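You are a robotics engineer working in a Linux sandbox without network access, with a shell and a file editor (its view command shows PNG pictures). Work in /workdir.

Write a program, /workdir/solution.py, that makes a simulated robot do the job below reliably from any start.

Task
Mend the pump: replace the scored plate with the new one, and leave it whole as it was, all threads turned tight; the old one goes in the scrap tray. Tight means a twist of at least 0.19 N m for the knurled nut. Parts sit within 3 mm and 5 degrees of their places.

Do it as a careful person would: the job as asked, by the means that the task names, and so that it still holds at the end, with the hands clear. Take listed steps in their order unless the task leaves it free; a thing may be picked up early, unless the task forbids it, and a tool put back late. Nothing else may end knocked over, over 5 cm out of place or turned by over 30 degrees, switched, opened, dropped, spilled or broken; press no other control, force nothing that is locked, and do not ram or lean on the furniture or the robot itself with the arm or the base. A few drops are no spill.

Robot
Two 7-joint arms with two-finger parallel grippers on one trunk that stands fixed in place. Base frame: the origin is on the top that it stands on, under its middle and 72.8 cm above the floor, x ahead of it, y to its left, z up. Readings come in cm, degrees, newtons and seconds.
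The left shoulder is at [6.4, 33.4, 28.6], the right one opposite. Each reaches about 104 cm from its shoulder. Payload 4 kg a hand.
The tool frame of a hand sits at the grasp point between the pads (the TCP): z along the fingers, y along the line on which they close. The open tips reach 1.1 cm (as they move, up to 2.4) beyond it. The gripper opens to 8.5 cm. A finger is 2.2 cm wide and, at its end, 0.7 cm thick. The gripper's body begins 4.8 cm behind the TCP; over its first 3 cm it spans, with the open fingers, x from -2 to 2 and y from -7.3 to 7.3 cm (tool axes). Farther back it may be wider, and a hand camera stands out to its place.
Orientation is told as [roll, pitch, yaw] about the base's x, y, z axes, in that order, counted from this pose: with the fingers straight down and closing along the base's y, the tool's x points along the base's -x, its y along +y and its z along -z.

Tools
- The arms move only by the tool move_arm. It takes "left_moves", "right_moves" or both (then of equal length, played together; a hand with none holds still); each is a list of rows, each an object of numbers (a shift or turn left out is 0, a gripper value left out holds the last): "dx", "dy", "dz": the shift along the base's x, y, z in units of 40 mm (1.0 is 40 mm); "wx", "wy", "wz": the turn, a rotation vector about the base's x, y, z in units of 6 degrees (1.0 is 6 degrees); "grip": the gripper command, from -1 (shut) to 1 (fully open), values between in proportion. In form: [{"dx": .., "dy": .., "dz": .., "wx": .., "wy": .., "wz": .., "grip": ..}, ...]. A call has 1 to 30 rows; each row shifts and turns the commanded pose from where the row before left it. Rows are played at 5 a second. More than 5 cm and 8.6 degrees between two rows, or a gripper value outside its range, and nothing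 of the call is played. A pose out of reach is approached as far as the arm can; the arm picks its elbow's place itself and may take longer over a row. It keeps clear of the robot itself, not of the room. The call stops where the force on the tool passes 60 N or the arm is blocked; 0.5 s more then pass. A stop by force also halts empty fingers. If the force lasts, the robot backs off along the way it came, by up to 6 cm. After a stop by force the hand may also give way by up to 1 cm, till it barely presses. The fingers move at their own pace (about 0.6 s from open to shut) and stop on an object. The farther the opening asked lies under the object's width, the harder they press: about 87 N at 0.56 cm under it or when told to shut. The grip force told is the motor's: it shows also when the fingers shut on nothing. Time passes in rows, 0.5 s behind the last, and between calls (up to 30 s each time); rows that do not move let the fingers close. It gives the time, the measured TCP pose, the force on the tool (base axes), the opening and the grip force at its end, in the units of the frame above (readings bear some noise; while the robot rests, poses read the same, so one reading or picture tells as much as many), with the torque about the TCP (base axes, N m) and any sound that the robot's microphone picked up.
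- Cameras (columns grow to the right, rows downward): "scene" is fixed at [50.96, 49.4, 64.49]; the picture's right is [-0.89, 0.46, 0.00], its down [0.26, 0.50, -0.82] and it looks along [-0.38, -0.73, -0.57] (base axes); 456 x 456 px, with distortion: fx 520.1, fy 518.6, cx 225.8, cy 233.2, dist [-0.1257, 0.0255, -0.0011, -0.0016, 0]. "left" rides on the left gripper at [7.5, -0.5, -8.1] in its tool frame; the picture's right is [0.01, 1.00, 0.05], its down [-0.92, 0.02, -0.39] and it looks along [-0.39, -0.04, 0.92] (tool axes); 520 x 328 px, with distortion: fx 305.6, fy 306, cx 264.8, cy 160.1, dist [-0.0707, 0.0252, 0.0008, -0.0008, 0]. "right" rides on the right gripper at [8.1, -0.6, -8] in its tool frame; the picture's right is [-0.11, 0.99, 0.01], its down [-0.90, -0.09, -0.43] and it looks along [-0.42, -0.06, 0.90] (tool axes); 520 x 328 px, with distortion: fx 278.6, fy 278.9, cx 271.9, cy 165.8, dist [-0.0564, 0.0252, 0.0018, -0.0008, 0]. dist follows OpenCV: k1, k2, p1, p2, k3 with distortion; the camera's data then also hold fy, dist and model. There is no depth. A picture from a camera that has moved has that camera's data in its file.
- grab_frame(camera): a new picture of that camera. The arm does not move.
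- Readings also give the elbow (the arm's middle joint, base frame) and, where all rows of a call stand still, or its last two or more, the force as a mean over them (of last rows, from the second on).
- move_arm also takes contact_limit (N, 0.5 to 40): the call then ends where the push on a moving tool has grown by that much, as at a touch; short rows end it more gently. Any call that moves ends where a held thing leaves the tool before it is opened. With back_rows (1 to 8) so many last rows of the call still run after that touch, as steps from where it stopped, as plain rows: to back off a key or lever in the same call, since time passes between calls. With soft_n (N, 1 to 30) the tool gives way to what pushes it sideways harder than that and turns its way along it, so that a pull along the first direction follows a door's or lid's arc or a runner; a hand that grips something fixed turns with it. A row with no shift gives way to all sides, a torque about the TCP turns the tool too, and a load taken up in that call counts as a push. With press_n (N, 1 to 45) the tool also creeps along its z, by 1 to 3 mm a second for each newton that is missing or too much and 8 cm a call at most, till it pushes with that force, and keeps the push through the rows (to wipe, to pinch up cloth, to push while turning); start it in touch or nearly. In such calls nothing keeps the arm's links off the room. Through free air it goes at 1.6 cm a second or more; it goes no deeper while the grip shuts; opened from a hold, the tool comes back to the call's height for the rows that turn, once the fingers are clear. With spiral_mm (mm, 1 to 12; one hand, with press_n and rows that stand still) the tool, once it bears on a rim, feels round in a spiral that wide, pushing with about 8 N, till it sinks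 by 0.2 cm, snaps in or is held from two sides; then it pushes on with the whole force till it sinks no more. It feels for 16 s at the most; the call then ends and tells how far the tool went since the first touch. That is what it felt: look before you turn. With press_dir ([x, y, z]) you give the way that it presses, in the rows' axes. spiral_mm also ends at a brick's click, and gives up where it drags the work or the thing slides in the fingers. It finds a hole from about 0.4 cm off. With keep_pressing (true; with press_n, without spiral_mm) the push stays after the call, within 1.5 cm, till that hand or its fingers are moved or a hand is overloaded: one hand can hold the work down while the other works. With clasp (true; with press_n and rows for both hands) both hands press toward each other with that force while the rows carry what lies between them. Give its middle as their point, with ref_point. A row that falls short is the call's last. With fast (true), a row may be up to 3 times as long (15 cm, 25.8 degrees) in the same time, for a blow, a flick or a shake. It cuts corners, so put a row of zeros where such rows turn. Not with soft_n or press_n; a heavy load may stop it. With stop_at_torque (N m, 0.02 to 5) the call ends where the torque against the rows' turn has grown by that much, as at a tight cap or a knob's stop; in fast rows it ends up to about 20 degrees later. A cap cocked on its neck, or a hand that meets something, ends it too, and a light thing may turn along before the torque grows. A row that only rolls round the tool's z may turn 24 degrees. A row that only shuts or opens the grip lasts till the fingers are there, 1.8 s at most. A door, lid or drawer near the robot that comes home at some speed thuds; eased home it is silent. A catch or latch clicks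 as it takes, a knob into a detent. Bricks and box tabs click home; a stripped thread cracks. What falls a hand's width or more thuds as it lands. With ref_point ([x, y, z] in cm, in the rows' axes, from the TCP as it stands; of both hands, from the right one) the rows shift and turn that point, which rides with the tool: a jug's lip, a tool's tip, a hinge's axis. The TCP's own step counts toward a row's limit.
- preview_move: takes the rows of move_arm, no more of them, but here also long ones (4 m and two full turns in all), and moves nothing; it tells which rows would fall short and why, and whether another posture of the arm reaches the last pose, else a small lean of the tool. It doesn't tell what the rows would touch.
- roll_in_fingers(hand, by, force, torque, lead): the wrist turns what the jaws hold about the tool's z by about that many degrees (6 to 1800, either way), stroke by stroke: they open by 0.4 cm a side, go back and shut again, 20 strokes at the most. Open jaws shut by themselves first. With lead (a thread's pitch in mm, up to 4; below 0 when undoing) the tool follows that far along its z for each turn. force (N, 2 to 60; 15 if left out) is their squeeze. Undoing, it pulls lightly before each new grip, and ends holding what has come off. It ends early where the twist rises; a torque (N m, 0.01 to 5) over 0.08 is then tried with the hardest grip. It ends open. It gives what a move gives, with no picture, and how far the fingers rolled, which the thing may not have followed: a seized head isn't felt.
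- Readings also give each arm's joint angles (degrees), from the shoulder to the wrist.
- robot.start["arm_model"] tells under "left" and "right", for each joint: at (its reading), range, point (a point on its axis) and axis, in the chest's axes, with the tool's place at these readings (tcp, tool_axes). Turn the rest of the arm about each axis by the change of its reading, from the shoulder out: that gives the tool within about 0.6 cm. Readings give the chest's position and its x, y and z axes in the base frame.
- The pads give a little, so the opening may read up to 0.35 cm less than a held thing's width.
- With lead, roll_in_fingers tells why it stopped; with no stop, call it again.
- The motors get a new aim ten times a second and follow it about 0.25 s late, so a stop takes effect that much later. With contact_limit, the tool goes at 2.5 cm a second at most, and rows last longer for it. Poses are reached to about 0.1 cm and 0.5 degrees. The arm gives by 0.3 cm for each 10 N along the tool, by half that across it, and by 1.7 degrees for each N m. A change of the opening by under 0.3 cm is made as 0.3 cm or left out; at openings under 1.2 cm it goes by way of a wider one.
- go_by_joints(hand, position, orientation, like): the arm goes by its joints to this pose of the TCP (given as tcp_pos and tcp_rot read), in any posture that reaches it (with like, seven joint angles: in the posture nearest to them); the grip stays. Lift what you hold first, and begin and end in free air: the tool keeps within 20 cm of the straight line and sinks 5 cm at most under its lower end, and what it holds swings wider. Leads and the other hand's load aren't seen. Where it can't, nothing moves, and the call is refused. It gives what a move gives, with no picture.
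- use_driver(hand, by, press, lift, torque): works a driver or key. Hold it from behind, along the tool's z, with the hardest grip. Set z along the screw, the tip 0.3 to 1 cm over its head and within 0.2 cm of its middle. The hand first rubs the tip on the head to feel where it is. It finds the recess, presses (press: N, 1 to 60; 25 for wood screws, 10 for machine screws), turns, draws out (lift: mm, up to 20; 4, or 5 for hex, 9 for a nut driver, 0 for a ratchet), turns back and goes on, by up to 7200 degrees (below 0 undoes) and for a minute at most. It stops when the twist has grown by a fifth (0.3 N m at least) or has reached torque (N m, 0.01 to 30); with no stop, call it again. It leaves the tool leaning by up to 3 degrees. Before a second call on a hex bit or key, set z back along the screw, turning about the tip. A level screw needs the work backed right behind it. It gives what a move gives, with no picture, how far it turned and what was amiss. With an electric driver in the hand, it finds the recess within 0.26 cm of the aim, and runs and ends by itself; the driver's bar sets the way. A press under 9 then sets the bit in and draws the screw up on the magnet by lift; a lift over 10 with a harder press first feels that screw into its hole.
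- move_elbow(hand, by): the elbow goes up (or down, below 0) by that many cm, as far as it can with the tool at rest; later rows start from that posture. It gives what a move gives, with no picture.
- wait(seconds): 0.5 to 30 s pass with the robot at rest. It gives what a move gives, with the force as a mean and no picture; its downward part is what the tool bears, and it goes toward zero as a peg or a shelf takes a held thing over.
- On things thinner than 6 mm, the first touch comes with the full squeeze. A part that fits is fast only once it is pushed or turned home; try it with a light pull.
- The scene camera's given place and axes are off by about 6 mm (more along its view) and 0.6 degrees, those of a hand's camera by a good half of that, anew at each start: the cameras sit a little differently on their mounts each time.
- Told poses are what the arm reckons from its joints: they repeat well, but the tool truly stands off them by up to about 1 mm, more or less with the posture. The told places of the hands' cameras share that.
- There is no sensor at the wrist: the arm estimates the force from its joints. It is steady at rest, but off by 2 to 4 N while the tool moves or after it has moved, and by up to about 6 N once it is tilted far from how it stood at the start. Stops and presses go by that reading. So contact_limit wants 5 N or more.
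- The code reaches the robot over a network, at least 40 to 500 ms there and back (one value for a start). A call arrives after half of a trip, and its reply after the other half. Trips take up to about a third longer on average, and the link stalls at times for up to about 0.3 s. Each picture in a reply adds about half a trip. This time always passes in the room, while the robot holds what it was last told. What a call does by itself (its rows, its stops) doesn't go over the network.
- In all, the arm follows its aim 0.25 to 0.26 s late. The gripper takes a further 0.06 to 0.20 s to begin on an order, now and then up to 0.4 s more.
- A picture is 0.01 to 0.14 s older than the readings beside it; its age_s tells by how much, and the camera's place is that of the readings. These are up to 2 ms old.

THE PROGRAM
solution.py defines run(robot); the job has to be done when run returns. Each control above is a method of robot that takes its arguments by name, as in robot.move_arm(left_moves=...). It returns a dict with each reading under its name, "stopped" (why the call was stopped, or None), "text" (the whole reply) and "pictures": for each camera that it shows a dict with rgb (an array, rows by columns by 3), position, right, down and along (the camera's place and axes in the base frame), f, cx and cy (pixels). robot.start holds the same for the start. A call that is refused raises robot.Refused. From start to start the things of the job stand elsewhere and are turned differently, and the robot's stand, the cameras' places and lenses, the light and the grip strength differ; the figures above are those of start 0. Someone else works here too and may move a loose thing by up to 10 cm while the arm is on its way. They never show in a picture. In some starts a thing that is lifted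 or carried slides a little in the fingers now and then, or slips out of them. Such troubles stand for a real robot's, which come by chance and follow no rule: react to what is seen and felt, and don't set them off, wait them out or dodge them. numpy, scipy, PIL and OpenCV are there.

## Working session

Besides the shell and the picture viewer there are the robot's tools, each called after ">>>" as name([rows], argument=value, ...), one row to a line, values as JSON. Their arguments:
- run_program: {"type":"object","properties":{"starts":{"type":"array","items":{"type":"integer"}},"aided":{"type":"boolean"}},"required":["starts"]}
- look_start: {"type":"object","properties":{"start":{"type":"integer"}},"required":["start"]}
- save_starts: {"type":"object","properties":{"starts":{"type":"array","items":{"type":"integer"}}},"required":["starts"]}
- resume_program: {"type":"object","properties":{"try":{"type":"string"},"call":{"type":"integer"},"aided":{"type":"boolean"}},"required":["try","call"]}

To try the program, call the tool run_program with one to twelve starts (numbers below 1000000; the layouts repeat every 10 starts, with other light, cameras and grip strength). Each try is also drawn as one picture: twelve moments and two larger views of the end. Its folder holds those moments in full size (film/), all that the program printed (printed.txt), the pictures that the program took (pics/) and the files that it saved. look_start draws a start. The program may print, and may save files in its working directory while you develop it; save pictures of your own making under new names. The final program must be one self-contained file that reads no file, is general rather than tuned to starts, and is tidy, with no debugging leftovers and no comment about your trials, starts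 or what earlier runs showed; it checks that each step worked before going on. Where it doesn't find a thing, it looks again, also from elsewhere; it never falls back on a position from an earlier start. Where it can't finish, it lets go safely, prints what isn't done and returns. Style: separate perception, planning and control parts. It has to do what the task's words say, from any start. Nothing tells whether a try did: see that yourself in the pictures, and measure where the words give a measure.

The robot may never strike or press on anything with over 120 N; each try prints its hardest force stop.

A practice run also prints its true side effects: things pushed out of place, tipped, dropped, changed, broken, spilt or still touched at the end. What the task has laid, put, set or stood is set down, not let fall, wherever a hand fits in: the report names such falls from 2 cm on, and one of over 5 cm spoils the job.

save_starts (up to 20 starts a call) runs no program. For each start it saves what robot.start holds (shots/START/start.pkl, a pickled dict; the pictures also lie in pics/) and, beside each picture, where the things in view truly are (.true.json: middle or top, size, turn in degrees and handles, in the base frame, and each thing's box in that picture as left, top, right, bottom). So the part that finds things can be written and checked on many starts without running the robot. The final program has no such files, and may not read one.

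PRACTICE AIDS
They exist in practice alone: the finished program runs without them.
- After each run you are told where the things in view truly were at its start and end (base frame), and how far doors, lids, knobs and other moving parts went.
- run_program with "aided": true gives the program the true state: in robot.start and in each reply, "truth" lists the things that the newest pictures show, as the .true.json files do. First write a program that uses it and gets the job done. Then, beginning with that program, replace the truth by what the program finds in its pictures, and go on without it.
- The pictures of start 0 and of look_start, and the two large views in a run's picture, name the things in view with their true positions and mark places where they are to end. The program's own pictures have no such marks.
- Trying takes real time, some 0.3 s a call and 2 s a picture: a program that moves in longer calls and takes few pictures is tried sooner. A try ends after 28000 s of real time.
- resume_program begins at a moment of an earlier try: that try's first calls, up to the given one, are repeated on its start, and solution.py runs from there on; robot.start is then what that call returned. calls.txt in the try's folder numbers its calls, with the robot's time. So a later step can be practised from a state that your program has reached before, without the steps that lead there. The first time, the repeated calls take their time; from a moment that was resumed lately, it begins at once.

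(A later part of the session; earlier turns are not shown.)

>>> run_program(starts=[10,1,2,13,4,15,6,7,8,9], aided=true)

```text
start 10: the program ran to its end; ended at 69 s after 95 calls; force stops 0; side effects: none; picture: runs/008_start10/film.png
truly, at the start (base frame, cm): new plate middle [12.1, 4.7, 1.0], turned 94.0 degrees; gear case middle [20.1, -22.8, 4.2], turned 94.0 degrees; idler gear middle [20.0, -21.4, 5.1], turned 112.0 degrees; seal plate middle [20.1, -22.8, 5.3], turned 94.0 degrees; pump cover middle [20.1, -22.8, 6.2], turned 94.0 degrees; shaft coupling middle [20.2, -24.3, 8.4], turned 94.0 degrees; knurled nut middle [20.5, -28.8, 7.7], turned 158.0 degrees; knurled nut middle [19.7, -16.9, 7.7], turned -59.0 degrees; scored plate middle [20.1, -22.8, 3.1], turned 94.0 degrees; scrap tray top [3.8, -57.4, -0.5], turned 59.0 degrees; pump base middle [20.1, -22.8, 3.7], turned 94.0 degrees
truly, at the end (base frame, cm): new plate middle [12.1, 4.7, 1.0], turned 94.0 degrees; gear case middle [20.1, -22.8, 4.2], turned 94.0 degrees; idler gear middle [20.0, -21.4, 5.1], turned 112.0 degrees; seal plate middle [20.1, -22.8, 5.3], turned 94.0 degrees; pump cover middle [20.1, -22.8, 6.2], turned 94.0 degrees; shaft coupling middle [20.2, -24.3, 8.4], turned 94.0 degrees; knurled nut middle [20.5, -28.8, 7.7], turned 158.0 degrees; knurled nut middle [19.7, -16.9, 7.7], turned -59.0 degrees; scored plate middle [20.1, -22.8, 3.1], turned 94.0 degrees; scrap tray top [3.8, -57.4, -0.5], turned 59.0 degrees; plate rest middle [10.6, 7.6, -0.1], turned 117.0 degrees; pump base middle [20.1, -22.8, 3.7], turned 94.0 degrees
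e [20, -33, 25] [9.2, -33, 25] heading -90 (array([ 18.8, -33. ,  25. ]), '5', 'the arm would meet the other arm')
probe [20, 0, 25] [3.8, 0, 25] heading -90 (array([ 3.8,  0. , 25. ]), '29', "the arm would meet the robot's body")
probe [20, -33, 25] [9.2, -33, 25] heading -45 (array([ 15.6, -33. ,  25. ]), '13', 'the arm would meet the other arm')
probe [20, 0, 25] [3.8, 0, 25] heading -45 every row is in reach
probe [20, -33, 25] [9.2, -33, 25] heading 0 (array([ 15.2, -33. ,  25. ]), '14', 'the arm would meet the other arm')
probe [20, 0, 25] [3.8, 0, 25] heading 0 every row is in reach
probe [20, -33, 25] [9.2, -33, 25] heading 45 (array([ 16.4, -33. ,  25. ]), '11', 'the arm would meet the other arm')
probe [20, 0, 25] [3.8, 0, 25] heading 45 every row is in reach
probe [6, -14, 3] [6, -30.2, 3] heading -180 (array([  6. , -20.6,   3. ]), '13', "the arm would meet the robot's body")
probe [16, -14, 3] [-5.6, -14, 3] heading -180 every row is in reach
probe [6, -14, 3] [6, -30.2, 3] heading -90 (array([  6. , -18.8,   3. ]), '10', "the arm would meet the robot's body")
probe [16, -14, 3] [-5.6, -14, 3] heading -90 every row is in reach
probe [6, -14, 3] [6, -30.2, 3] heading 0 (array([  6. , -20.6,   3. ]), '13', "the arm would meet the robot's body")
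probe [16, -14, 3] [-5.6, -14, 3] heading 0 every row is in reach
probe [6, -14, 12] [6, -30.2, 12] heading -180 (array([  6. , -20.6,  12. ]), '13', "the arm would meet the robot's body")
probe [16, -14, 12] [-5.6, -14, 12] heading -180 every row is in reach
probe [6, -14, 12] [6, -30.2, 12] heading -90 (array([  6. , -17.6,  12. ]), '8', 'the arm would meet the other arm')
probe [16, -14, 12] [-5.6, -14, 12] heading -90 every row is in reach
probe [6, -14, 12] [6, -30.2, 12] heading 0 (array([  6. , -20.6,  12. ]), '13', "the arm would meet the robot's body")
probe [16, -14, 12] [-5.6, -14, 12] heading 0 every row is in reach
probe [6, -14, 25] [6, -30.2, 25] heading -180 (array([  6. , -19.4,  25. ]), '11', 'the arm would meet the other arm')
probe [16, -14, 25] [-5.6, -14, 25] heading -180 every row is in reach
probe [6, -14, 25] [6, -30.2, 25] heading -90 (array([  6. , -19.4,  25. ]), '11', 'the arm would meet the other arm')
probe [16, -14, 25] [-5.6, -14, 25] heading -90 every row is in reach
probe [6, -14, 25] [6, -30.2, 25] heading 0 (array([  6. , -19.4,  25. ]), '11', 'the arm would meet the other arm')
probe [16, -14, 25] [-5.6, -14, 25] heading 0 every row is in reach
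real 69.09898328781128

start 1: the program ran to its end; ended at 19 s after 16 calls; force stops 0; side effects: none; picture: runs/008_start1/film.png
truly, at the start (base frame, cm): new plate middle [9.9, 15.9, 0.5], turned 101.0 degrees; gear case middle [21.8, -10.3, 4.0], turned 102.0 degrees; seal plate middle [21.8, -10.3, 5.1], turned 102.0 degrees; pump cover middle [21.8, -10.3, 5.9], turned 102.0 degrees; shaft coupling middle [22.1, -11.7, 8.0], turned 102.0 degrees; knurled nut middle [23.0, -15.8, 7.4], turned -57.0 degrees; knurled nut middle [20.6, -4.8, 7.4], turned 8.0 degrees; scored plate middle [21.8, -10.3, 2.9], turned 102.0 degrees; scrap tray top [22.1, -34.8, -0.4], turned 90.0 degrees; scrap tray middle [22.1, -34.8, 1.0], turned 90.0 degrees; pump base middle [21.8, -10.3, 3.5], turned 102.0 degrees
truly, at the end (base frame, cm): new plate middle [9.9, 15.9, 0.5], turned 101.0 degrees; gear case middle [21.8, -10.3, 4.0], turned 102.0 degrees; drive gear middle [22.1, -11.7, 6.0], turned 102.0 degrees; idler gear middle [21.5, -8.9, 4.8], turned 120.0 degrees; seal plate middle [21.8, -10.3, 5.1], turned 102.0 degrees; pump cover middle [21.8, -10.3, 5.9], turned 102.0 degrees; shaft coupling middle [22.1, -11.7, 8.0], turned 102.0 degrees; knurled nut middle [23.0, -15.8, 7.4], turned -57.0 degrees; knurled nut middle [20.6, -4.8, 7.4], turned 8.0 degrees; scored plate middle [21.8, -10.3, 2.9], turned 102.0 degrees; scrap tray top [22.1, -34.8, -0.4], turned 90.0 degrees
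2.2 up [37.18, 4.88, 42.01] [0.0, -0.1, 2.7] F [-0.3, -0.8, -0.7] M [0.11, -0.07, -0.02] w 8.52 0.0  
shot 002_left.png []
shot 003_right.png []
5.2 turn [37.14, 4.83, 41.98] [0.1, 0.0, 93.2] F [-0.7, -0.7, -1.1] M [0.09, 0.01, 0.01] w 8.52 0.0  
shot 006_left.png []
shot 007_right.png []
8.4 turn [37.15, 4.84, 42.0] [0.1, 0.0, -177.1] F [0.0, -0.6, -1.1] M [0.11, 0.27, -0.08] w 8.52 0.1  
shot 009_left.png []
shot 010_right.png []
11.5 turn [37.16, 4.83, 42.0] [-0.1, 0.1, -87.1] F [-0.1, -0.6, -0.3] M [-0.01, 0.1, -0.06] w 8.52 0.1  
shot 013_left.png []
shot 014_right.png []
15.1 turn [37.19, 4.86, 42.03] [0.0, -0.1, 137.8] F [0.1, -0.9, -2.1] M [0.16, 0.1, -0.06] w 8.52 0.0  
shot 016_scene.png []
right [-2.9 15.1 31.5 69.8 -8.2 97.3  8.1] [0.0, 0.0, 1.0] [39.1, 15.1, -4.0, 68.1, 1.0, 96.9, -0.6]
18.3 go_by_joints{'hand': 'right', 'position': [47.65, -34.96, 95.83], 'orientation': [-0.14, 88.01, 176.96], 'like': [np.float64(-2.9), -8, 0, 40, 0, 60, 0]} [47.64, -34.95, 95.85] [-2.0, 88.0, 175.3] F [-1.9, 1.3, -1.5] M [0.14, -0.35, -0.54] w 8.52 0.1  
[-1.4 -8.1  1.1 40.1  0.3 60.  -0.1]
shot 018_scene.png []
real 20.22005343437195

start 2: the program ran to its end; ended at 16 s after 16 calls; force stops 0; side effects: none; picture: runs/008_start2/film.png
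truly, at the start (base frame, cm): new plate middle [39.8, -49.7, 0.9], turned -53.0 degrees; gear case middle [18.0, -31.3, 4.1], turned -52.0 degrees; idler gear middle [18.9, -32.4, 4.9], turned -34.0 degrees; seal plate middle [18.0, -31.3, 5.1], turned -52.0 degrees; pump cover middle [18.0, -31.3, 6.0], turned -52.0 degrees; shaft coupling middle [17.2, -30.2, 8.1], turned -52.0 degrees; knurled nut middle [14.6, -26.9, 7.3], turned -52.0 degrees; knurled nut middle [21.4, -35.7, 7.4], turned 108.0 degrees; scored plate middle [18.0, -31.3, 3.1], turned -52.0 degrees; scrap tray top [14.6, 4.2, -0.2], turned -48.0 degrees; pump leaflet middle [50.2, -18.2, 12.4], turned -60.0 degrees; plate rest middle [36.6, -42.9, 0.2], turned -102.0 degrees; pump base middle [18.0, -31.3, 3.6], turned -52.0 degrees
truly, at the end (base frame, cm): new plate middle [39.8, -49.7, 0.9], turned -53.0 degrees; gear case middle [18.0, -31.3, 4.1], turned -52.0 degrees; idler gear middle [18.9, -32.4, 4.9], turned -34.0 degrees; seal plate middle [18.0, -31.3, 5.1], turned -52.0 degrees; pump cover middle [18.0, -31.3, 6.0], turned -52.0 degrees; shaft coupling middle [17.2, -30.2, 8.1], turned -52.0 degrees; knurled nut middle [14.6, -26.9, 7.3], turned -52.0 degrees; knurled nut middle [21.4, -35.7, 7.4], turned 108.0 degrees; scored plate middle [18.0, -31.3, 3.1], turned -52.0 degrees; scrap tray top [14.6, 4.2, -0.2], turned -48.0 degrees; pump leaflet middle [50.2, -18.2, 12.4], turned -60.0 degrees
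2.0 up [35.06, 2.71, 41.97] [-0.2, 0.1, -1.3] F [-0.1, -2.5, -1.9] M [0.44, -0.01, 0.04] w 8.53 0.0  
shot 002_left.png []
shot 003_right.png []
4.5 turn [35.08, 2.66, 41.99] [0.0, 0.2, 88.8] F [-1.9, -1.1, 0.5] M [0.11, -0.23, 0.17] w 8.53 0.0  
shot 005_left.png []
shot 006_right.png []
7.0 turn [35.08, 2.61, 41.99] [0.1, 0.2, 178.7] F [-1.7, -0.4, -1.7] M [0.06, -0.17, 0.02] w 8.53 0.0  
shot 009_left.png []
shot 010_right.png []
9.5 turn [35.05, 2.62, 41.98] [0.1, -0.1, -91.2] F [-0.1, 0.3, -2.0] M [-0.09, 0.02, 0.08] w 8.53 0.0  
shot 012_left.png []
shot 013_right.png []
12.6 turn [35.09, 2.71, 41.99] [-0.3, 0.0, 133.5] F [-0.3, 0.8, -1.4] M [-0.01, 0.09, 0.16] w 8.53 0.1  
shot 016_scene.png []
right [-22.6   6.9  -4.7  78.5   0.5  94.6  -0.5] [0.0, 0.0, 1.0] [44.4, 14.9, -2.6, 68.3, 1.0, 96.8, -0.3]
15.3 go_by_joints{'hand': 'right', 'position': [44.56, -48.9, 95.84], 'orientation': [0.13, 88.0, 157.53], 'like': [np.float64(-22.6), -8, 0, 40, 0, 60, 0]} [44.6, -48.97, 95.79] [-3.1, 87.8, 154.4] F [4.7, -4.1, -1.5] M [-0.16, -0.1, 0.42] w 8.53 0.0  
[-22.6  -7.8   0.1  39.6  -0.2  60.4   0. ]
shot 018_scene.png []
real 15.288026571273804

start 13: the program ran to its end; ended at 18 s after 16 calls; force stops 0; side effects: none; picture: runs/008_start13/film.png
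truly, at the start (base frame, cm): new plate middle [5.3, 12.8, 0.0], turned -142.0 degrees; gear case middle [22.5, 35.7, 4.5], turned -139.0 degrees; seal plate middle [22.5, 35.7, 5.5], turned -139.0 degrees; pump cover middle [22.5, 35.7, 6.4], turned -139.0 degrees; shaft coupling middle [23.6, 36.6, 8.5], turned -139.0 degrees; knurled nut middle [26.8, 39.4, 7.7], turned -139.0 degrees; knurled nut middle [18.2, 32.0, 7.8], turned 84.0 degrees; scored plate middle [22.5, 35.7, 3.4], turned -139.0 degrees; scrap tray top [43.4, 62.0, 0.1], turned -110.0 degrees; scrap tray middle [43.4, 62.0, 1.4], turned -110.0 degrees; pump leaflet middle [46.0, 16.5, 13.9], turned -148.0 degrees; pump base middle [22.5, 35.7, 4.0], turned -139.0 degrees
truly, at the end (base frame, cm): new plate middle [5.3, 12.8, 0.0], turned -142.0 degrees; gear case middle [22.5, 35.7, 4.5], turned -139.0 degrees; seal plate middle [22.5, 35.7, 5.5], turned -139.0 degrees; pump cover middle [22.5, 35.7, 6.4], turned -139.0 degrees; shaft coupling middle [23.6, 36.6, 8.5], turned -139.0 degrees; knurled nut middle [26.8, 39.4, 7.7], turned -139.0 degrees; knurled nut middle [18.2, 32.0, 7.8], turned 84.0 degrees; scored plate middle [22.5, 35.7, 3.4], turned -139.0 degrees; scrap tray top [43.4, 62.0, 0.1], turned -110.0 degrees; pump leaflet middle [46.0, 16.5, 13.9], turned -148.0 degrees
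2.0 up [43.24, 52.22, 42.0] [0.1, -0.2, -17.6] F [1.3, -1.3, 0.0] M [0.24, 0.27, -0.16] w 8.51 0.0  
shot 002_left.png []
shot 003_right.png []
5.0 turn [43.31, 52.25, 42.02] [-0.2, 0.2, -107.8] F [2.9, -1.2, 0.7] M [0.16, 0.49, -0.02] w 8.51 0.0  
shot 005_left.png []
shot 007_right.png []
8.0 turn [43.34, 52.26, 41.95] [-0.1, 0.0, 162.0] F [1.2, -1.2, -1.6] M [0.27, 0.17, -0.07] w 8.51 0.1  
shot 009_left.png []
shot 010_right.png []
10.9 turn [43.38, 52.16, 41.96] [-0.1, -0.1, 72.1] F [0.4, -1.7, -0.5] M [0.31, 0.15, -0.06] w 8.51 0.2  
shot 013_left.png []
shot 014_right.png []
14.4 turn [43.36, 52.19, 41.94] [0.2, -0.1, -152.8] F [1.3, -0.3, 0.1] M [0.16, 0.21, -0.03] w 8.51 0.1  
shot 016_scene.png []
left [-13.8  14.9  19.7  69.   -5.2  97.    5. ] [0.0, 0.0, -1.0] [47.1, 14.9, -5.6, 68.3, 1.7, 96.6, -1.3]
17.5 go_by_joints{'hand': 'left', 'position': [46.56, 42.83, 95.83], 'orientation': [-0.13, 87.99, -166.34], 'like': [np.float64(-13.8), -8, 0, 40, 0, 60, 0]} [46.62, 42.79, 95.84] [-2.1, 87.7, -168.3] F [-2.6, -0.3, 3.1] M [0.16, 0.42, -0.39] w 8.51 0.0  
[-12.   -7.6   0.9  39.1   1.1  60.9  -0.4]
shot 018_scene.png []
real 18.536030530929565

start 4: the program ran to its end; ended at 20 s after 16 calls; force stops 0; side effects: none; picture: runs/008_start4/film.png
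truly, at the start (base frame, cm): new plate middle [7.0, 12.3, 0.9], turned 101.0 degrees; gear case middle [18.8, -13.9, 4.4], turned 102.0 degrees; pump cover middle [18.8, -13.9, 6.3], turned 102.0 degrees; shaft coupling middle [19.1, -15.4, 8.5], turned 102.0 degrees; knurled nut middle [20.0, -19.6, 7.7], turned -137.0 degrees; knurled nut middle [17.6, -8.3, 7.8], turned 52.0 degrees; scrap tray top [22.3, -39.4, -0.1], turned 109.0 degrees; scrap tray middle [22.3, -39.4, 1.2], turned 109.0 degrees
truly, at the end (base frame, cm): new plate middle [7.0, 12.3, 0.9], turned 101.0 degrees; gear case middle [18.8, -13.9, 4.4], turned 102.0 degrees; drive gear middle [19.1, -15.4, 6.4], turned 102.0 degrees; idler gear middle [18.5, -12.5, 5.2], turned 120.0 degrees; seal plate middle [18.8, -13.9, 5.5], turned 102.0 degrees; pump cover middle [18.8, -13.9, 6.3], turned 102.0 degrees; shaft coupling middle [19.1, -15.4, 8.5], turned 102.0 degrees; knurled nut middle [20.0, -19.6, 7.7], turned -137.0 degrees; knurled nut middle [17.6, -8.3, 7.8], turned 52.0 degrees; scored plate middle [18.8, -13.9, 3.3], turned 102.0 degrees; scrap tray top [22.3, -39.4, -0.1], turned 109.0 degrees
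2.1 up [35.87, 3.54, 42.04] [-0.1, 0.1, 0.6] F [0.9, -0.9, -1.4] M [0.2, 0.07, -0.06] w 8.53 0.2  {'head pan, tilt': [-19.5, 64.2]}
shot 002_left.png []
shot 003_right.png []
5.3 turn [35.89, 3.52, 42.03] [0.1, -0.1, 90.6] F [0.6, 0.7, -0.4] M [-0.08, 0.11, -0.05] w 8.53 0.1  {'head pan, tilt': [-19.5, 64.2]}
shot 006_left.png []
shot 007_right.png []
8.6 turn [35.91, 3.49, 41.97] [0.0, 0.0, -179.7] F [0.4, -0.7, -1.0] M [0.07, 0.02, 0.02] w 8.53 0.0  {'head pan, tilt': [-19.5, 64.2]}
shot 009_left.png []
shot 010_right.png []
11.9 turn [35.86, 3.54, 41.95] [0.1, -0.2, -89.3] F [2.1, 0.5, -0.4] M [0.04, 0.26, -0.03] w 8.53 0.0  {'head pan, tilt': [-19.5, 64.2]}
shot 013_left.png []
shot 014_right.png []
15.7 turn [35.86, 3.53, 41.96] [0.1, 0.0, 135.4] F [1.0, 0.7, -1.9] M [-0.05, 0.1, -0.12] w 8.53 0.1  {'head pan, tilt': [-19.5, 64.2]}
shot 016_scene.png []
right [-16.7   8.6   7.9  76.4  -1.2  95.2   1.9] [0.0, 0.0, 1.0] [43.4, 14.8, -1.4, 68.5, 0.2, 96.6, 0.0]
19.0 go_by_joints{'hand': 'right', 'position': [46.01, -44.87, 95.83], 'orientation': [-0.29, 88.01, 163.01], 'like': [np.float64(-16.7), -8, 0, 40, 0, 60, 0]} [46.07, -44.89, 95.8] [2.3, 87.6, 165.7] F [-1.4, -0.5, -2.3] M [-0.28, -0.33, -0.02] w 8.53 0.1  {'head pan, tilt': [-19.5, 64.2]}
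[-16.8  -7.6   0.1  39.1  -0.3  60.9   0.3]
shot 018_scene.png []
real 18.025845766067505

start 15: the program ran to its end; ended at 18 s after 16 calls; force stops 0; side effects: none; picture: runs/008_start15/film.png
truly, at the start (base frame, cm): new plate middle [7.5, 16.3, 0.3], turned 80.0 degrees; gear case middle [10.9, -12.4, 4.4], turned 85.0 degrees; idler gear middle [11.1, -11.0, 5.2], turned 103.0 degrees; pump cover middle [10.9, -12.4, 6.2], turned 85.0 degrees; shaft coupling middle [10.8, -13.8, 8.3], turned 85.0 degrees; knurled nut middle [10.5, -18.0, 7.7], turned -93.0 degrees; knurled nut middle [11.4, -6.8, 7.5], turned 85.0 degrees; scrap tray top [20.9, -40.1, 0.0], turned 86.0 degrees; scrap tray middle [20.9, -40.1, 1.3], turned 86.0 degrees
truly, at the end (base frame, cm): new plate middle [7.5, 16.3, 0.3], turned 80.0 degrees; gear case middle [10.9, -12.4, 4.4], turned 85.0 degrees; drive gear middle [10.8, -13.8, 6.3], turned 85.0 degrees; idler gear middle [11.1, -11.0, 5.2], turned 103.0 degrees; seal plate middle [10.9, -12.4, 5.4], turned 85.0 degrees; pump cover middle [10.9, -12.4, 6.2], turned 85.0 degrees; shaft coupling middle [10.8, -13.8, 8.3], turned 85.0 degrees; knurled nut middle [10.5, -18.0, 7.7], turned -93.0 degrees; knurled nut middle [11.4, -6.8, 7.5], turned 85.0 degrees; scored plate middle [10.9, -12.4, 3.3], turned 85.0 degrees; scrap tray top [20.9, -40.1, 0.0], turned 86.0 degrees
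2.0 up [38.25, 6.19, 42.01] [0.0, -0.3, 5.4] F [1.8, -0.5, -0.8] M [0.15, 0.23, -0.15] w 8.51 0.0  
shot 002_left.png []
shot 003_right.png []
4.9 turn [38.31, 6.15, 42.0] [0.1, -0.1, 95.5] F [0.8, 1.1, -0.2] M [-0.06, 0.26, -0.3] w 8.51 0.0  
shot 005_left.png []
shot 007_right.png []
8.1 turn [38.3, 6.18, 42.03] [-0.3, 0.1, -174.6] F [-1.0, 0.9, -1.4] M [-0.03, -0.16, -0.43] w 8.51 0.0  
shot 009_left.png []
shot 010_right.png []
11.0 turn [38.31, 6.21, 41.94] [-0.2, 0.0, -84.6] F [0.7, -0.3, -0.6] M [-0.16, 0.06, -0.11] w 8.51 0.1  
shot 013_left.png []
shot 014_right.png []
14.4 turn [38.3, 6.21, 42.02] [-0.1, 0.0, 140.3] F [-0.1, 0.3, 0.2] M [0.19, -0.04, -0.33] w 8.51 0.0  
shot 016_scene.png []
right [-30.7  14.7   8.7  68.7  -2.5  96.8   2.2] [0.0, 0.0, 1.0] [36.2, 15.0, -4.9, 68.3, 1.4, 96.8, -1.0]
17.4 go_by_joints{'hand': 'right', 'position': [41.96, -54.17, 95.82], 'orientation': [0.2, 88.0, 149.5], 'like': [np.float64(-30.7), -8, 0, 40, 0, 60, 0]} [41.95, -54.12, 95.84] [0.3, 87.6, 149.5] F [-2.2, 0.7, -0.4] M [0.11, 0.19, 0.45] w 8.51 0.1  
[-30.5  -7.6  -0.2  38.9   0.6  61.1  -0.3]
shot 018_scene.png []
real 16.374289989471436

start 6: the program ran to its end; ended at 20 s after 16 calls; force stops 0; side effects: none; picture: runs/008_start6/film.png
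truly, at the start (base frame, cm): new plate middle [20.2, -44.6, 1.7], turned -81.0 degrees; gear case middle [11.2, -17.5, 4.8], turned -83.0 degrees; idler gear middle [11.4, -18.9, 5.6], turned -65.0 degrees; pump cover middle [11.2, -17.5, 6.7], turned -83.0 degrees; shaft coupling middle [11.1, -16.1, 8.9], turned -83.0 degrees; knurled nut middle [10.6, -11.8, 8.1], turned -83.0 degrees; knurled nut middle [11.9, -23.2, 8.2], turned 125.0 degrees; scrap tray top [17.1, 8.7, 0.3], turned -103.0 degrees; pump leaflet middle [47.5, -25.4, 13.9], turned -85.0 degrees; plate rest middle [19.4, -47.7, 0.8], turned -140.0 degrees
truly, at the end (base frame, cm): new plate middle [20.2, -44.6, 1.7], turned -81.0 degrees; gear case middle [11.2, -17.5, 4.8], turned -83.0 degrees; idler gear middle [11.4, -18.9, 5.6], turned -65.0 degrees; seal plate middle [11.2, -17.5, 5.9], turned -83.0 degrees; pump cover middle [11.2, -17.5, 6.7], turned -83.0 degrees; shaft coupling middle [11.1, -16.1, 8.9], turned -83.0 degrees; knurled nut middle [10.6, -11.8, 8.1], turned -83.0 degrees; knurled nut middle [11.9, -23.2, 8.2], turned 125.0 degrees; scored plate middle [11.2, -17.5, 3.7], turned -83.0 degrees; scrap tray top [17.1, 8.7, 0.3], turned -103.0 degrees
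2.2 up [36.79, 4.48, 42.04] [0.0, -0.1, 2.3] F [-0.2, -0.9, 0.4] M [0.14, -0.14, -0.15] w 8.53 0.0  
shot 002_left.png []
shot 003_right.png []
5.5 turn [36.76, 4.42, 41.98] [0.0, 0.0, 92.2] F [0.5, 0.2, 0.7] M [-0.09, 0.02, 0.05] w 8.53 0.1  
shot 006_left.png []
shot 007_right.png []
8.8 turn [36.72, 4.39, 41.96] [-0.1, 0.0, -177.9] F [0.7, 0.6, 1.1] M [-0.14, 0.1, -0.1] w 8.53 0.1  
shot 009_left.png []
shot 010_right.png []
12.1 turn [36.76, 4.44, 41.99] [0.1, 0.1, -87.9] F [0.8, -0.4, 1.4] M [0.09, 0.06, 0.0] w 8.53 0.0  
shot 013_left.png []
shot 014_right.png []
15.8 turn [36.74, 4.42, 41.99] [0.1, 0.0, 137.1] F [0.4, 1.1, 0.6] M [-0.12, -0.08, -0.01] w 8.53 0.0  
shot 016_scene.png []
right [-30.2   8.6   2.3  76.5  -0.5  95.    0.7] [0.0, 0.0, 1.0] [42.2, 14.9, -0.6, 68.4, 0.0, 96.8, 0.1]
19.1 go_by_joints{'hand': 'right', 'position': [42.15, -53.87, 95.79], 'orientation': [0.02, 88.0, 149.82], 'like': [np.float64(-30.2), -8, 0, 40, 0, 60, 0]} [42.13, -53.95, 95.78] [2.2, 87.8, 152.2] F [0.0, -1.2, -0.2] M [-0.09, 0.07, -0.37] w 8.53 0.1  
[-26.   -7.9   2.7  39.6   1.4  60.5  -0.3]
shot 018_scene.png []
real 20.242859601974487

start 7: the program ran to its end; ended at 23 s after 16 calls; force stops 0; side effects: none; picture: runs/008_start7/film.png
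truly, at the start (base frame, cm): new plate middle [12.8, 11.4, 1.5], turned 81.0 degrees; gear case middle [14.9, -17.1, 4.9], turned 82.0 degrees; seal plate middle [14.9, -17.1, 5.9], turned 82.0 degrees; pump cover middle [14.9, -17.1, 6.8], turned 82.0 degrees; shaft coupling middle [14.7, -18.6, 9.1], turned 82.0 degrees; knurled nut middle [14.1, -23.0, 8.5], turned 178.0 degrees; knurled nut middle [15.7, -11.3, 8.3], turned -108.0 degrees; scored plate middle [14.9, -17.1, 3.7], turned 82.0 degrees; scrap tray top [25.4, -47.1, 0.2], turned 96.0 degrees; scrap tray middle [25.4, -47.1, 1.6], turned 96.0 degrees
truly, at the end (base frame, cm): new plate middle [12.8, 11.4, 1.5], turned 81.0 degrees; gear case middle [14.9, -17.1, 4.9], turned 82.0 degrees; idler gear middle [15.1, -15.7, 5.7], turned 100.0 degrees; seal plate middle [14.9, -17.1, 5.9], turned 82.0 degrees; pump cover middle [14.9, -17.1, 6.8], turned 82.0 degrees; shaft coupling middle [14.7, -18.6, 9.1], turned 82.0 degrees; knurled nut middle [14.1, -23.0, 8.5], turned 178.0 degrees; knurled nut middle [15.7, -11.3, 8.3], turned -108.0 degrees; scored plate middle [14.9, -17.1, 3.7], turned 82.0 degrees; scrap tray top [25.4, -47.1, 0.2], turned 96.0 degrees
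2.1 up [35.5, 3.13, 41.96] [0.0, 0.0, -0.1] F [1.9, 0.2, -1.1] M [-0.06, 0.25, 0.08] w 8.51 0.0  
shot 002_left.png []
shot 003_right.png []
6.1 turn [35.54, 3.17, 41.96] [0.0, 0.0, 89.7] F [-1.0, -0.4, -0.7] M [-0.01, -0.22, 0.1] w 8.51 0.1  
shot 006_left.png []
shot 007_right.png []
10.1 turn [35.52, 3.16, 41.99] [0.0, 0.1, 179.9] F [-0.3, 0.5, -2.3] M [-0.1, -0.13, 0.01] w 8.51 0.0  
shot 009_left.png []
shot 010_right.png []
14.1 turn [35.53, 3.11, 41.93] [-0.1, 0.2, -90.2] F [-0.2, -0.3, -3.2] M [0.08, -0.23, 0.08] w 8.51 0.0  
shot 013_left.png []
shot 014_right.png []
18.5 turn [35.56, 3.2, 41.96] [0.0, 0.0, 134.6] F [-0.4, -2.9, -0.1] M [0.41, -0.19, 0.03] w 8.51 0.0  
shot 017_scene.png []
right [ 2.1 15.6 32.7 69.4 -8.4 97.3  8.1] [0.0, 0.0, 1.0] [43.9, 14.9, -1.6, 68.4, 0.5, 96.7, -0.1]
22.3 go_by_joints{'hand': 'right', 'position': [47.7, -31.34, 95.83], 'orientation': [-0.05, 88.0, -177.94], 'like': [np.float64(2.1), -8, 0, 40, 0, 60, 0]} [47.7, -31.31, 95.84] [-2.6, 88.0, 179.8] F [0.2, -1.3, -2.1] M [-0.16, 0.05, 0.46] w 8.51 0.1  
[ 3.1 -8.   0.9 40.1 -0.1 59.9  0.1]
shot 019_scene.png []
real 21.214717864990234

start 8: the program ran to its end; ended at 48 s after 95 calls; force stops 0; side effects: none; picture: runs/008_start8/film.png
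truly, at the start (base frame, cm): new plate middle [10.7, 3.9, 0.0], turned 99.0 degrees; gear case middle [21.5, -22.6, 4.4], turned 100.0 degrees; pump cover middle [21.5, -22.6, 6.4], turned 100.0 degrees; shaft coupling middle [21.8, -24.1, 8.6], turned 100.0 degrees; knurled nut middle [22.6, -28.4, 7.9], turned 70.0 degrees; knurled nut middle [20.5, -16.8, 8.0], turned 102.0 degrees; scrap tray middle [18.8, -56.5, 1.3], turned 83.0 degrees
truly, at the end (base frame, cm): new plate middle [10.7, 3.9, 0.0], turned 99.0 degrees; gear case middle [21.5, -22.6, 4.4], turned 100.0 degrees; idler gear middle [21.3, -21.1, 5.3], turned 118.0 degrees; seal plate middle [21.5, -22.6, 5.5], turned 100.0 degrees; pump cover middle [21.5, -22.6, 6.4], turned 100.0 degrees; shaft coupling middle [21.8, -24.1, 8.6], turned 100.0 degrees; knurled nut middle [22.6, -28.4, 7.9], turned 70.0 degrees; knurled nut middle [20.5, -16.8, 8.0], turned 102.0 degrees; scored plate middle [21.5, -22.6, 3.3], turned 100.0 degrees; scrap tray top [18.8, -56.5, -0.2], turned 83.0 degrees; plate rest middle [16.6, 3.9, 0.1], turned 90.0 degrees; pump base middle [21.5, -22.6, 3.9], turned 100.0 degrees
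probe [20, -33, 25] [9.2, -33, 25] heading -90 (array([ 18.4, -33. ,  25. ]), '6', 'the arm would meet the other arm')
probe [20, 0, 25] [3.8, 0, 25] heading -90 (array([ 3.8,  0. , 25. ]), '29', "the arm would meet the robot's body")
probe [20, -33, 25] [9.2, -33, 25] heading -45 (array([ 16., -33.,  25.]), '12', 'the arm would meet the other arm')
probe [20, 0, 25] [3.8, 0, 25] heading -45 every row is in reach
probe [20, -33, 25] [9.2, -33, 25] heading 0 (array([ 14.8, -33. ,  25. ]), '15', 'the arm would meet the other arm')
probe [20, 0, 25] [3.8, 0, 25] heading 0 every row is in reach
probe [20, -33, 25] [9.2, -33, 25] heading 45 (array([ 16.4, -33. ,  25. ]), '11', 'the arm would meet the other arm')
probe [20, 0, 25] [3.8, 0, 25] heading 45 every row is in reach
probe [6, -14, 3] [6, -30.2, 3] heading -180 (array([  6. , -20.6,   3. ]), '13', "the arm would meet the robot's body")
probe [16, -14, 3] [-5.6, -14, 3] heading -180 every row is in reach
probe [6, -14, 3] [6, -30.2, 3] heading -90 (array([  6. , -18.8,   3. ]), '10', "the arm would meet the robot's body")
probe [16, -14, 3] [-5.6, -14, 3] heading -90 every row is in reach
probe [6, -14, 3] [6, -30.2, 3] heading 0 (array([  6. , -20.6,   3. ]), '13', "the arm would meet the robot's body")
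probe [16, -14, 3] [-5.6, -14, 3] heading 0 every row is in reach
probe [6, -14, 12] [6, -30.2, 12] heading -180 (array([  6. , -20.6,  12. ]), '13', "the arm would meet the robot's body")
probe [16, -14, 12] [-5.6, -14, 12] heading -180 every row is in reach
probe [6, -14, 12] [6, -30.2, 12] heading -90 (array([  6. , -18.2,  12. ]), '9', 'the arm would meet the other arm')
probe [16, -14, 12] [-5.6, -14, 12] heading -90 every row is in reach
probe [6, -14, 12] [6, -30.2, 12] heading 0 (array([  6. , -20.6,  12. ]), '13', "the arm would meet the robot's body")
probe [16, -14, 12] [-5.6, -14, 12] heading 0 every row is in reach
probe [6, -14, 25] [6, -30.2, 25] heading -180 (array([  6. , -19.4,  25. ]), '11', 'the arm would meet the other arm')
probe [16, -14, 25] [-5.6, -14, 25] heading -180 every row is in reach
probe [6, -14, 25] [6, -30.2, 25] heading -90 (array([  6. , -19.4,  25. ]), '11', 'the arm would meet the other arm')
probe [16, -14, 25] [-5.6, -14, 25] heading -90 every row is in reach
probe [6, -14, 25] [6, -30.2, 25] heading 0 (array([  6. , -19.4,  25. ]), '11', 'the arm would meet the other arm')
probe [16, -14, 25] [-5.6, -14, 25] heading 0 every row is in reach
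real 54.9467089176178

start 9: the program ran to its end; ended at 15 s after 16 calls; force stops 0; side effects: none; picture: runs/008_start9/film.png
truly, at the start (base frame, cm): new plate middle [18.4, -22.6, 0.7], turned -95.0 degrees; gear case middle [14.2, 5.7, 3.9], turned -94.0 degrees; seal plate middle [14.2, 5.7, 4.9], turned -94.0 degrees; pump cover middle [14.2, 5.7, 5.7], turned -94.0 degrees; shaft coupling middle [14.3, 7.1, 7.8], turned -94.0 degrees; knurled nut middle [14.6, 11.3, 7.3], turned -163.0 degrees; knurled nut middle [13.9, 0.1, 7.1], turned 105.0 degrees; scored plate middle [14.2, 5.7, 2.8], turned -94.0 degrees; scrap tray top [24.6, 28.8, -0.5], turned -69.0 degrees; pump leaflet middle [44.0, -9.0, 11.8], turned -107.0 degrees; scrap tray middle [24.6, 28.8, 0.9], turned -69.0 degrees; plate rest middle [17.4, -19.6, -0.2], turned -126.0 degrees
truly, at the end (base frame, cm): new plate middle [18.4, -22.6, 0.7], turned -95.0 degrees; gear case middle [14.2, 5.7, 3.9], turned -94.0 degrees; drive gear middle [14.3, 7.1, 5.8], turned -94.0 degrees; idler gear middle [14.1, 4.3, 4.7], turned -76.0 degrees; seal plate middle [14.2, 5.7, 4.9], turned -94.0 degrees; pump cover middle [14.2, 5.7, 5.7], turned -94.0 degrees; shaft coupling middle [14.3, 7.1, 7.8], turned -94.0 degrees; knurled nut middle [14.6, 11.3, 7.3], turned -163.0 degrees; knurled nut middle [13.9, 0.1, 7.1], turned 105.0 degrees; scored plate middle [14.2, 5.7, 2.8], turned -94.0 degrees; scrap tray top [24.6, 28.8, -0.5], turned -69.0 degrees; pump leaflet middle [44.0, -9.0, 11.8], turned -107.0 degrees
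2.0 up [46.12, 45.48, 42.04] [-0.3, -0.1, -27.9] F [0.8, 0.7, -1.9] M [-0.11, 0.02, 0.01] w 8.53 0.1  
shot 002_left.png []
shot 003_right.png []
4.3 turn [46.15, 45.48, 42.06] [0.0, -0.1, -117.9] F [0.7, -0.1, 0.3] M [0.18, 0.06, -0.08] w 8.53 0.2  
shot 005_left.png []
shot 006_right.png []
6.8 turn [46.12, 45.45, 42.05] [-0.2, 0.0, 152.4] F [3.3, -0.9, 0.4] M [0.21, 0.54, 0.08] w 8.53 0.1  
shot 009_left.png []
shot 010_right.png []
9.3 turn [46.1, 45.49, 42.01] [0.0, -0.2, 62.1] F [1.1, 0.0, -0.1] M [0.06, 0.1, 0.05] w 8.53 0.2  
shot 012_left.png []
shot 013_right.png []
12.2 turn [46.11, 45.43, 42.08] [0.2, 0.0, -162.7] F [2.7, -0.3, -0.3] M [0.04, 0.4, 0.01] w 8.53 0.0  
shot 016_scene.png []
left [ 3.5 15.4 30.5 69.2 -8.  97.4  7.7] [0.0, 0.0, -1.0] [32.4, 14.8, 1.1, 68.4, -0.3, 96.8, 0.6]
15.0 go_by_joints{'hand': 'left', 'position': [47.62, 30.33, 95.82], 'orientation': [-0.12, 88.0, 176.38], 'like': [np.float64(3.5), -8, 0, 40, 0, 60, 0]} [47.67, 30.31, 95.86] [-1.5, 87.8, 174.8] F [4.3, -2.7, -1.6] M [-0.05, -0.35, 0.27] w 8.53 0.0  
[ 4.8 -7.8  0.9 39.4  0.4 60.6  0. ]
shot 018_scene.png []
real 16.117608547210693
```

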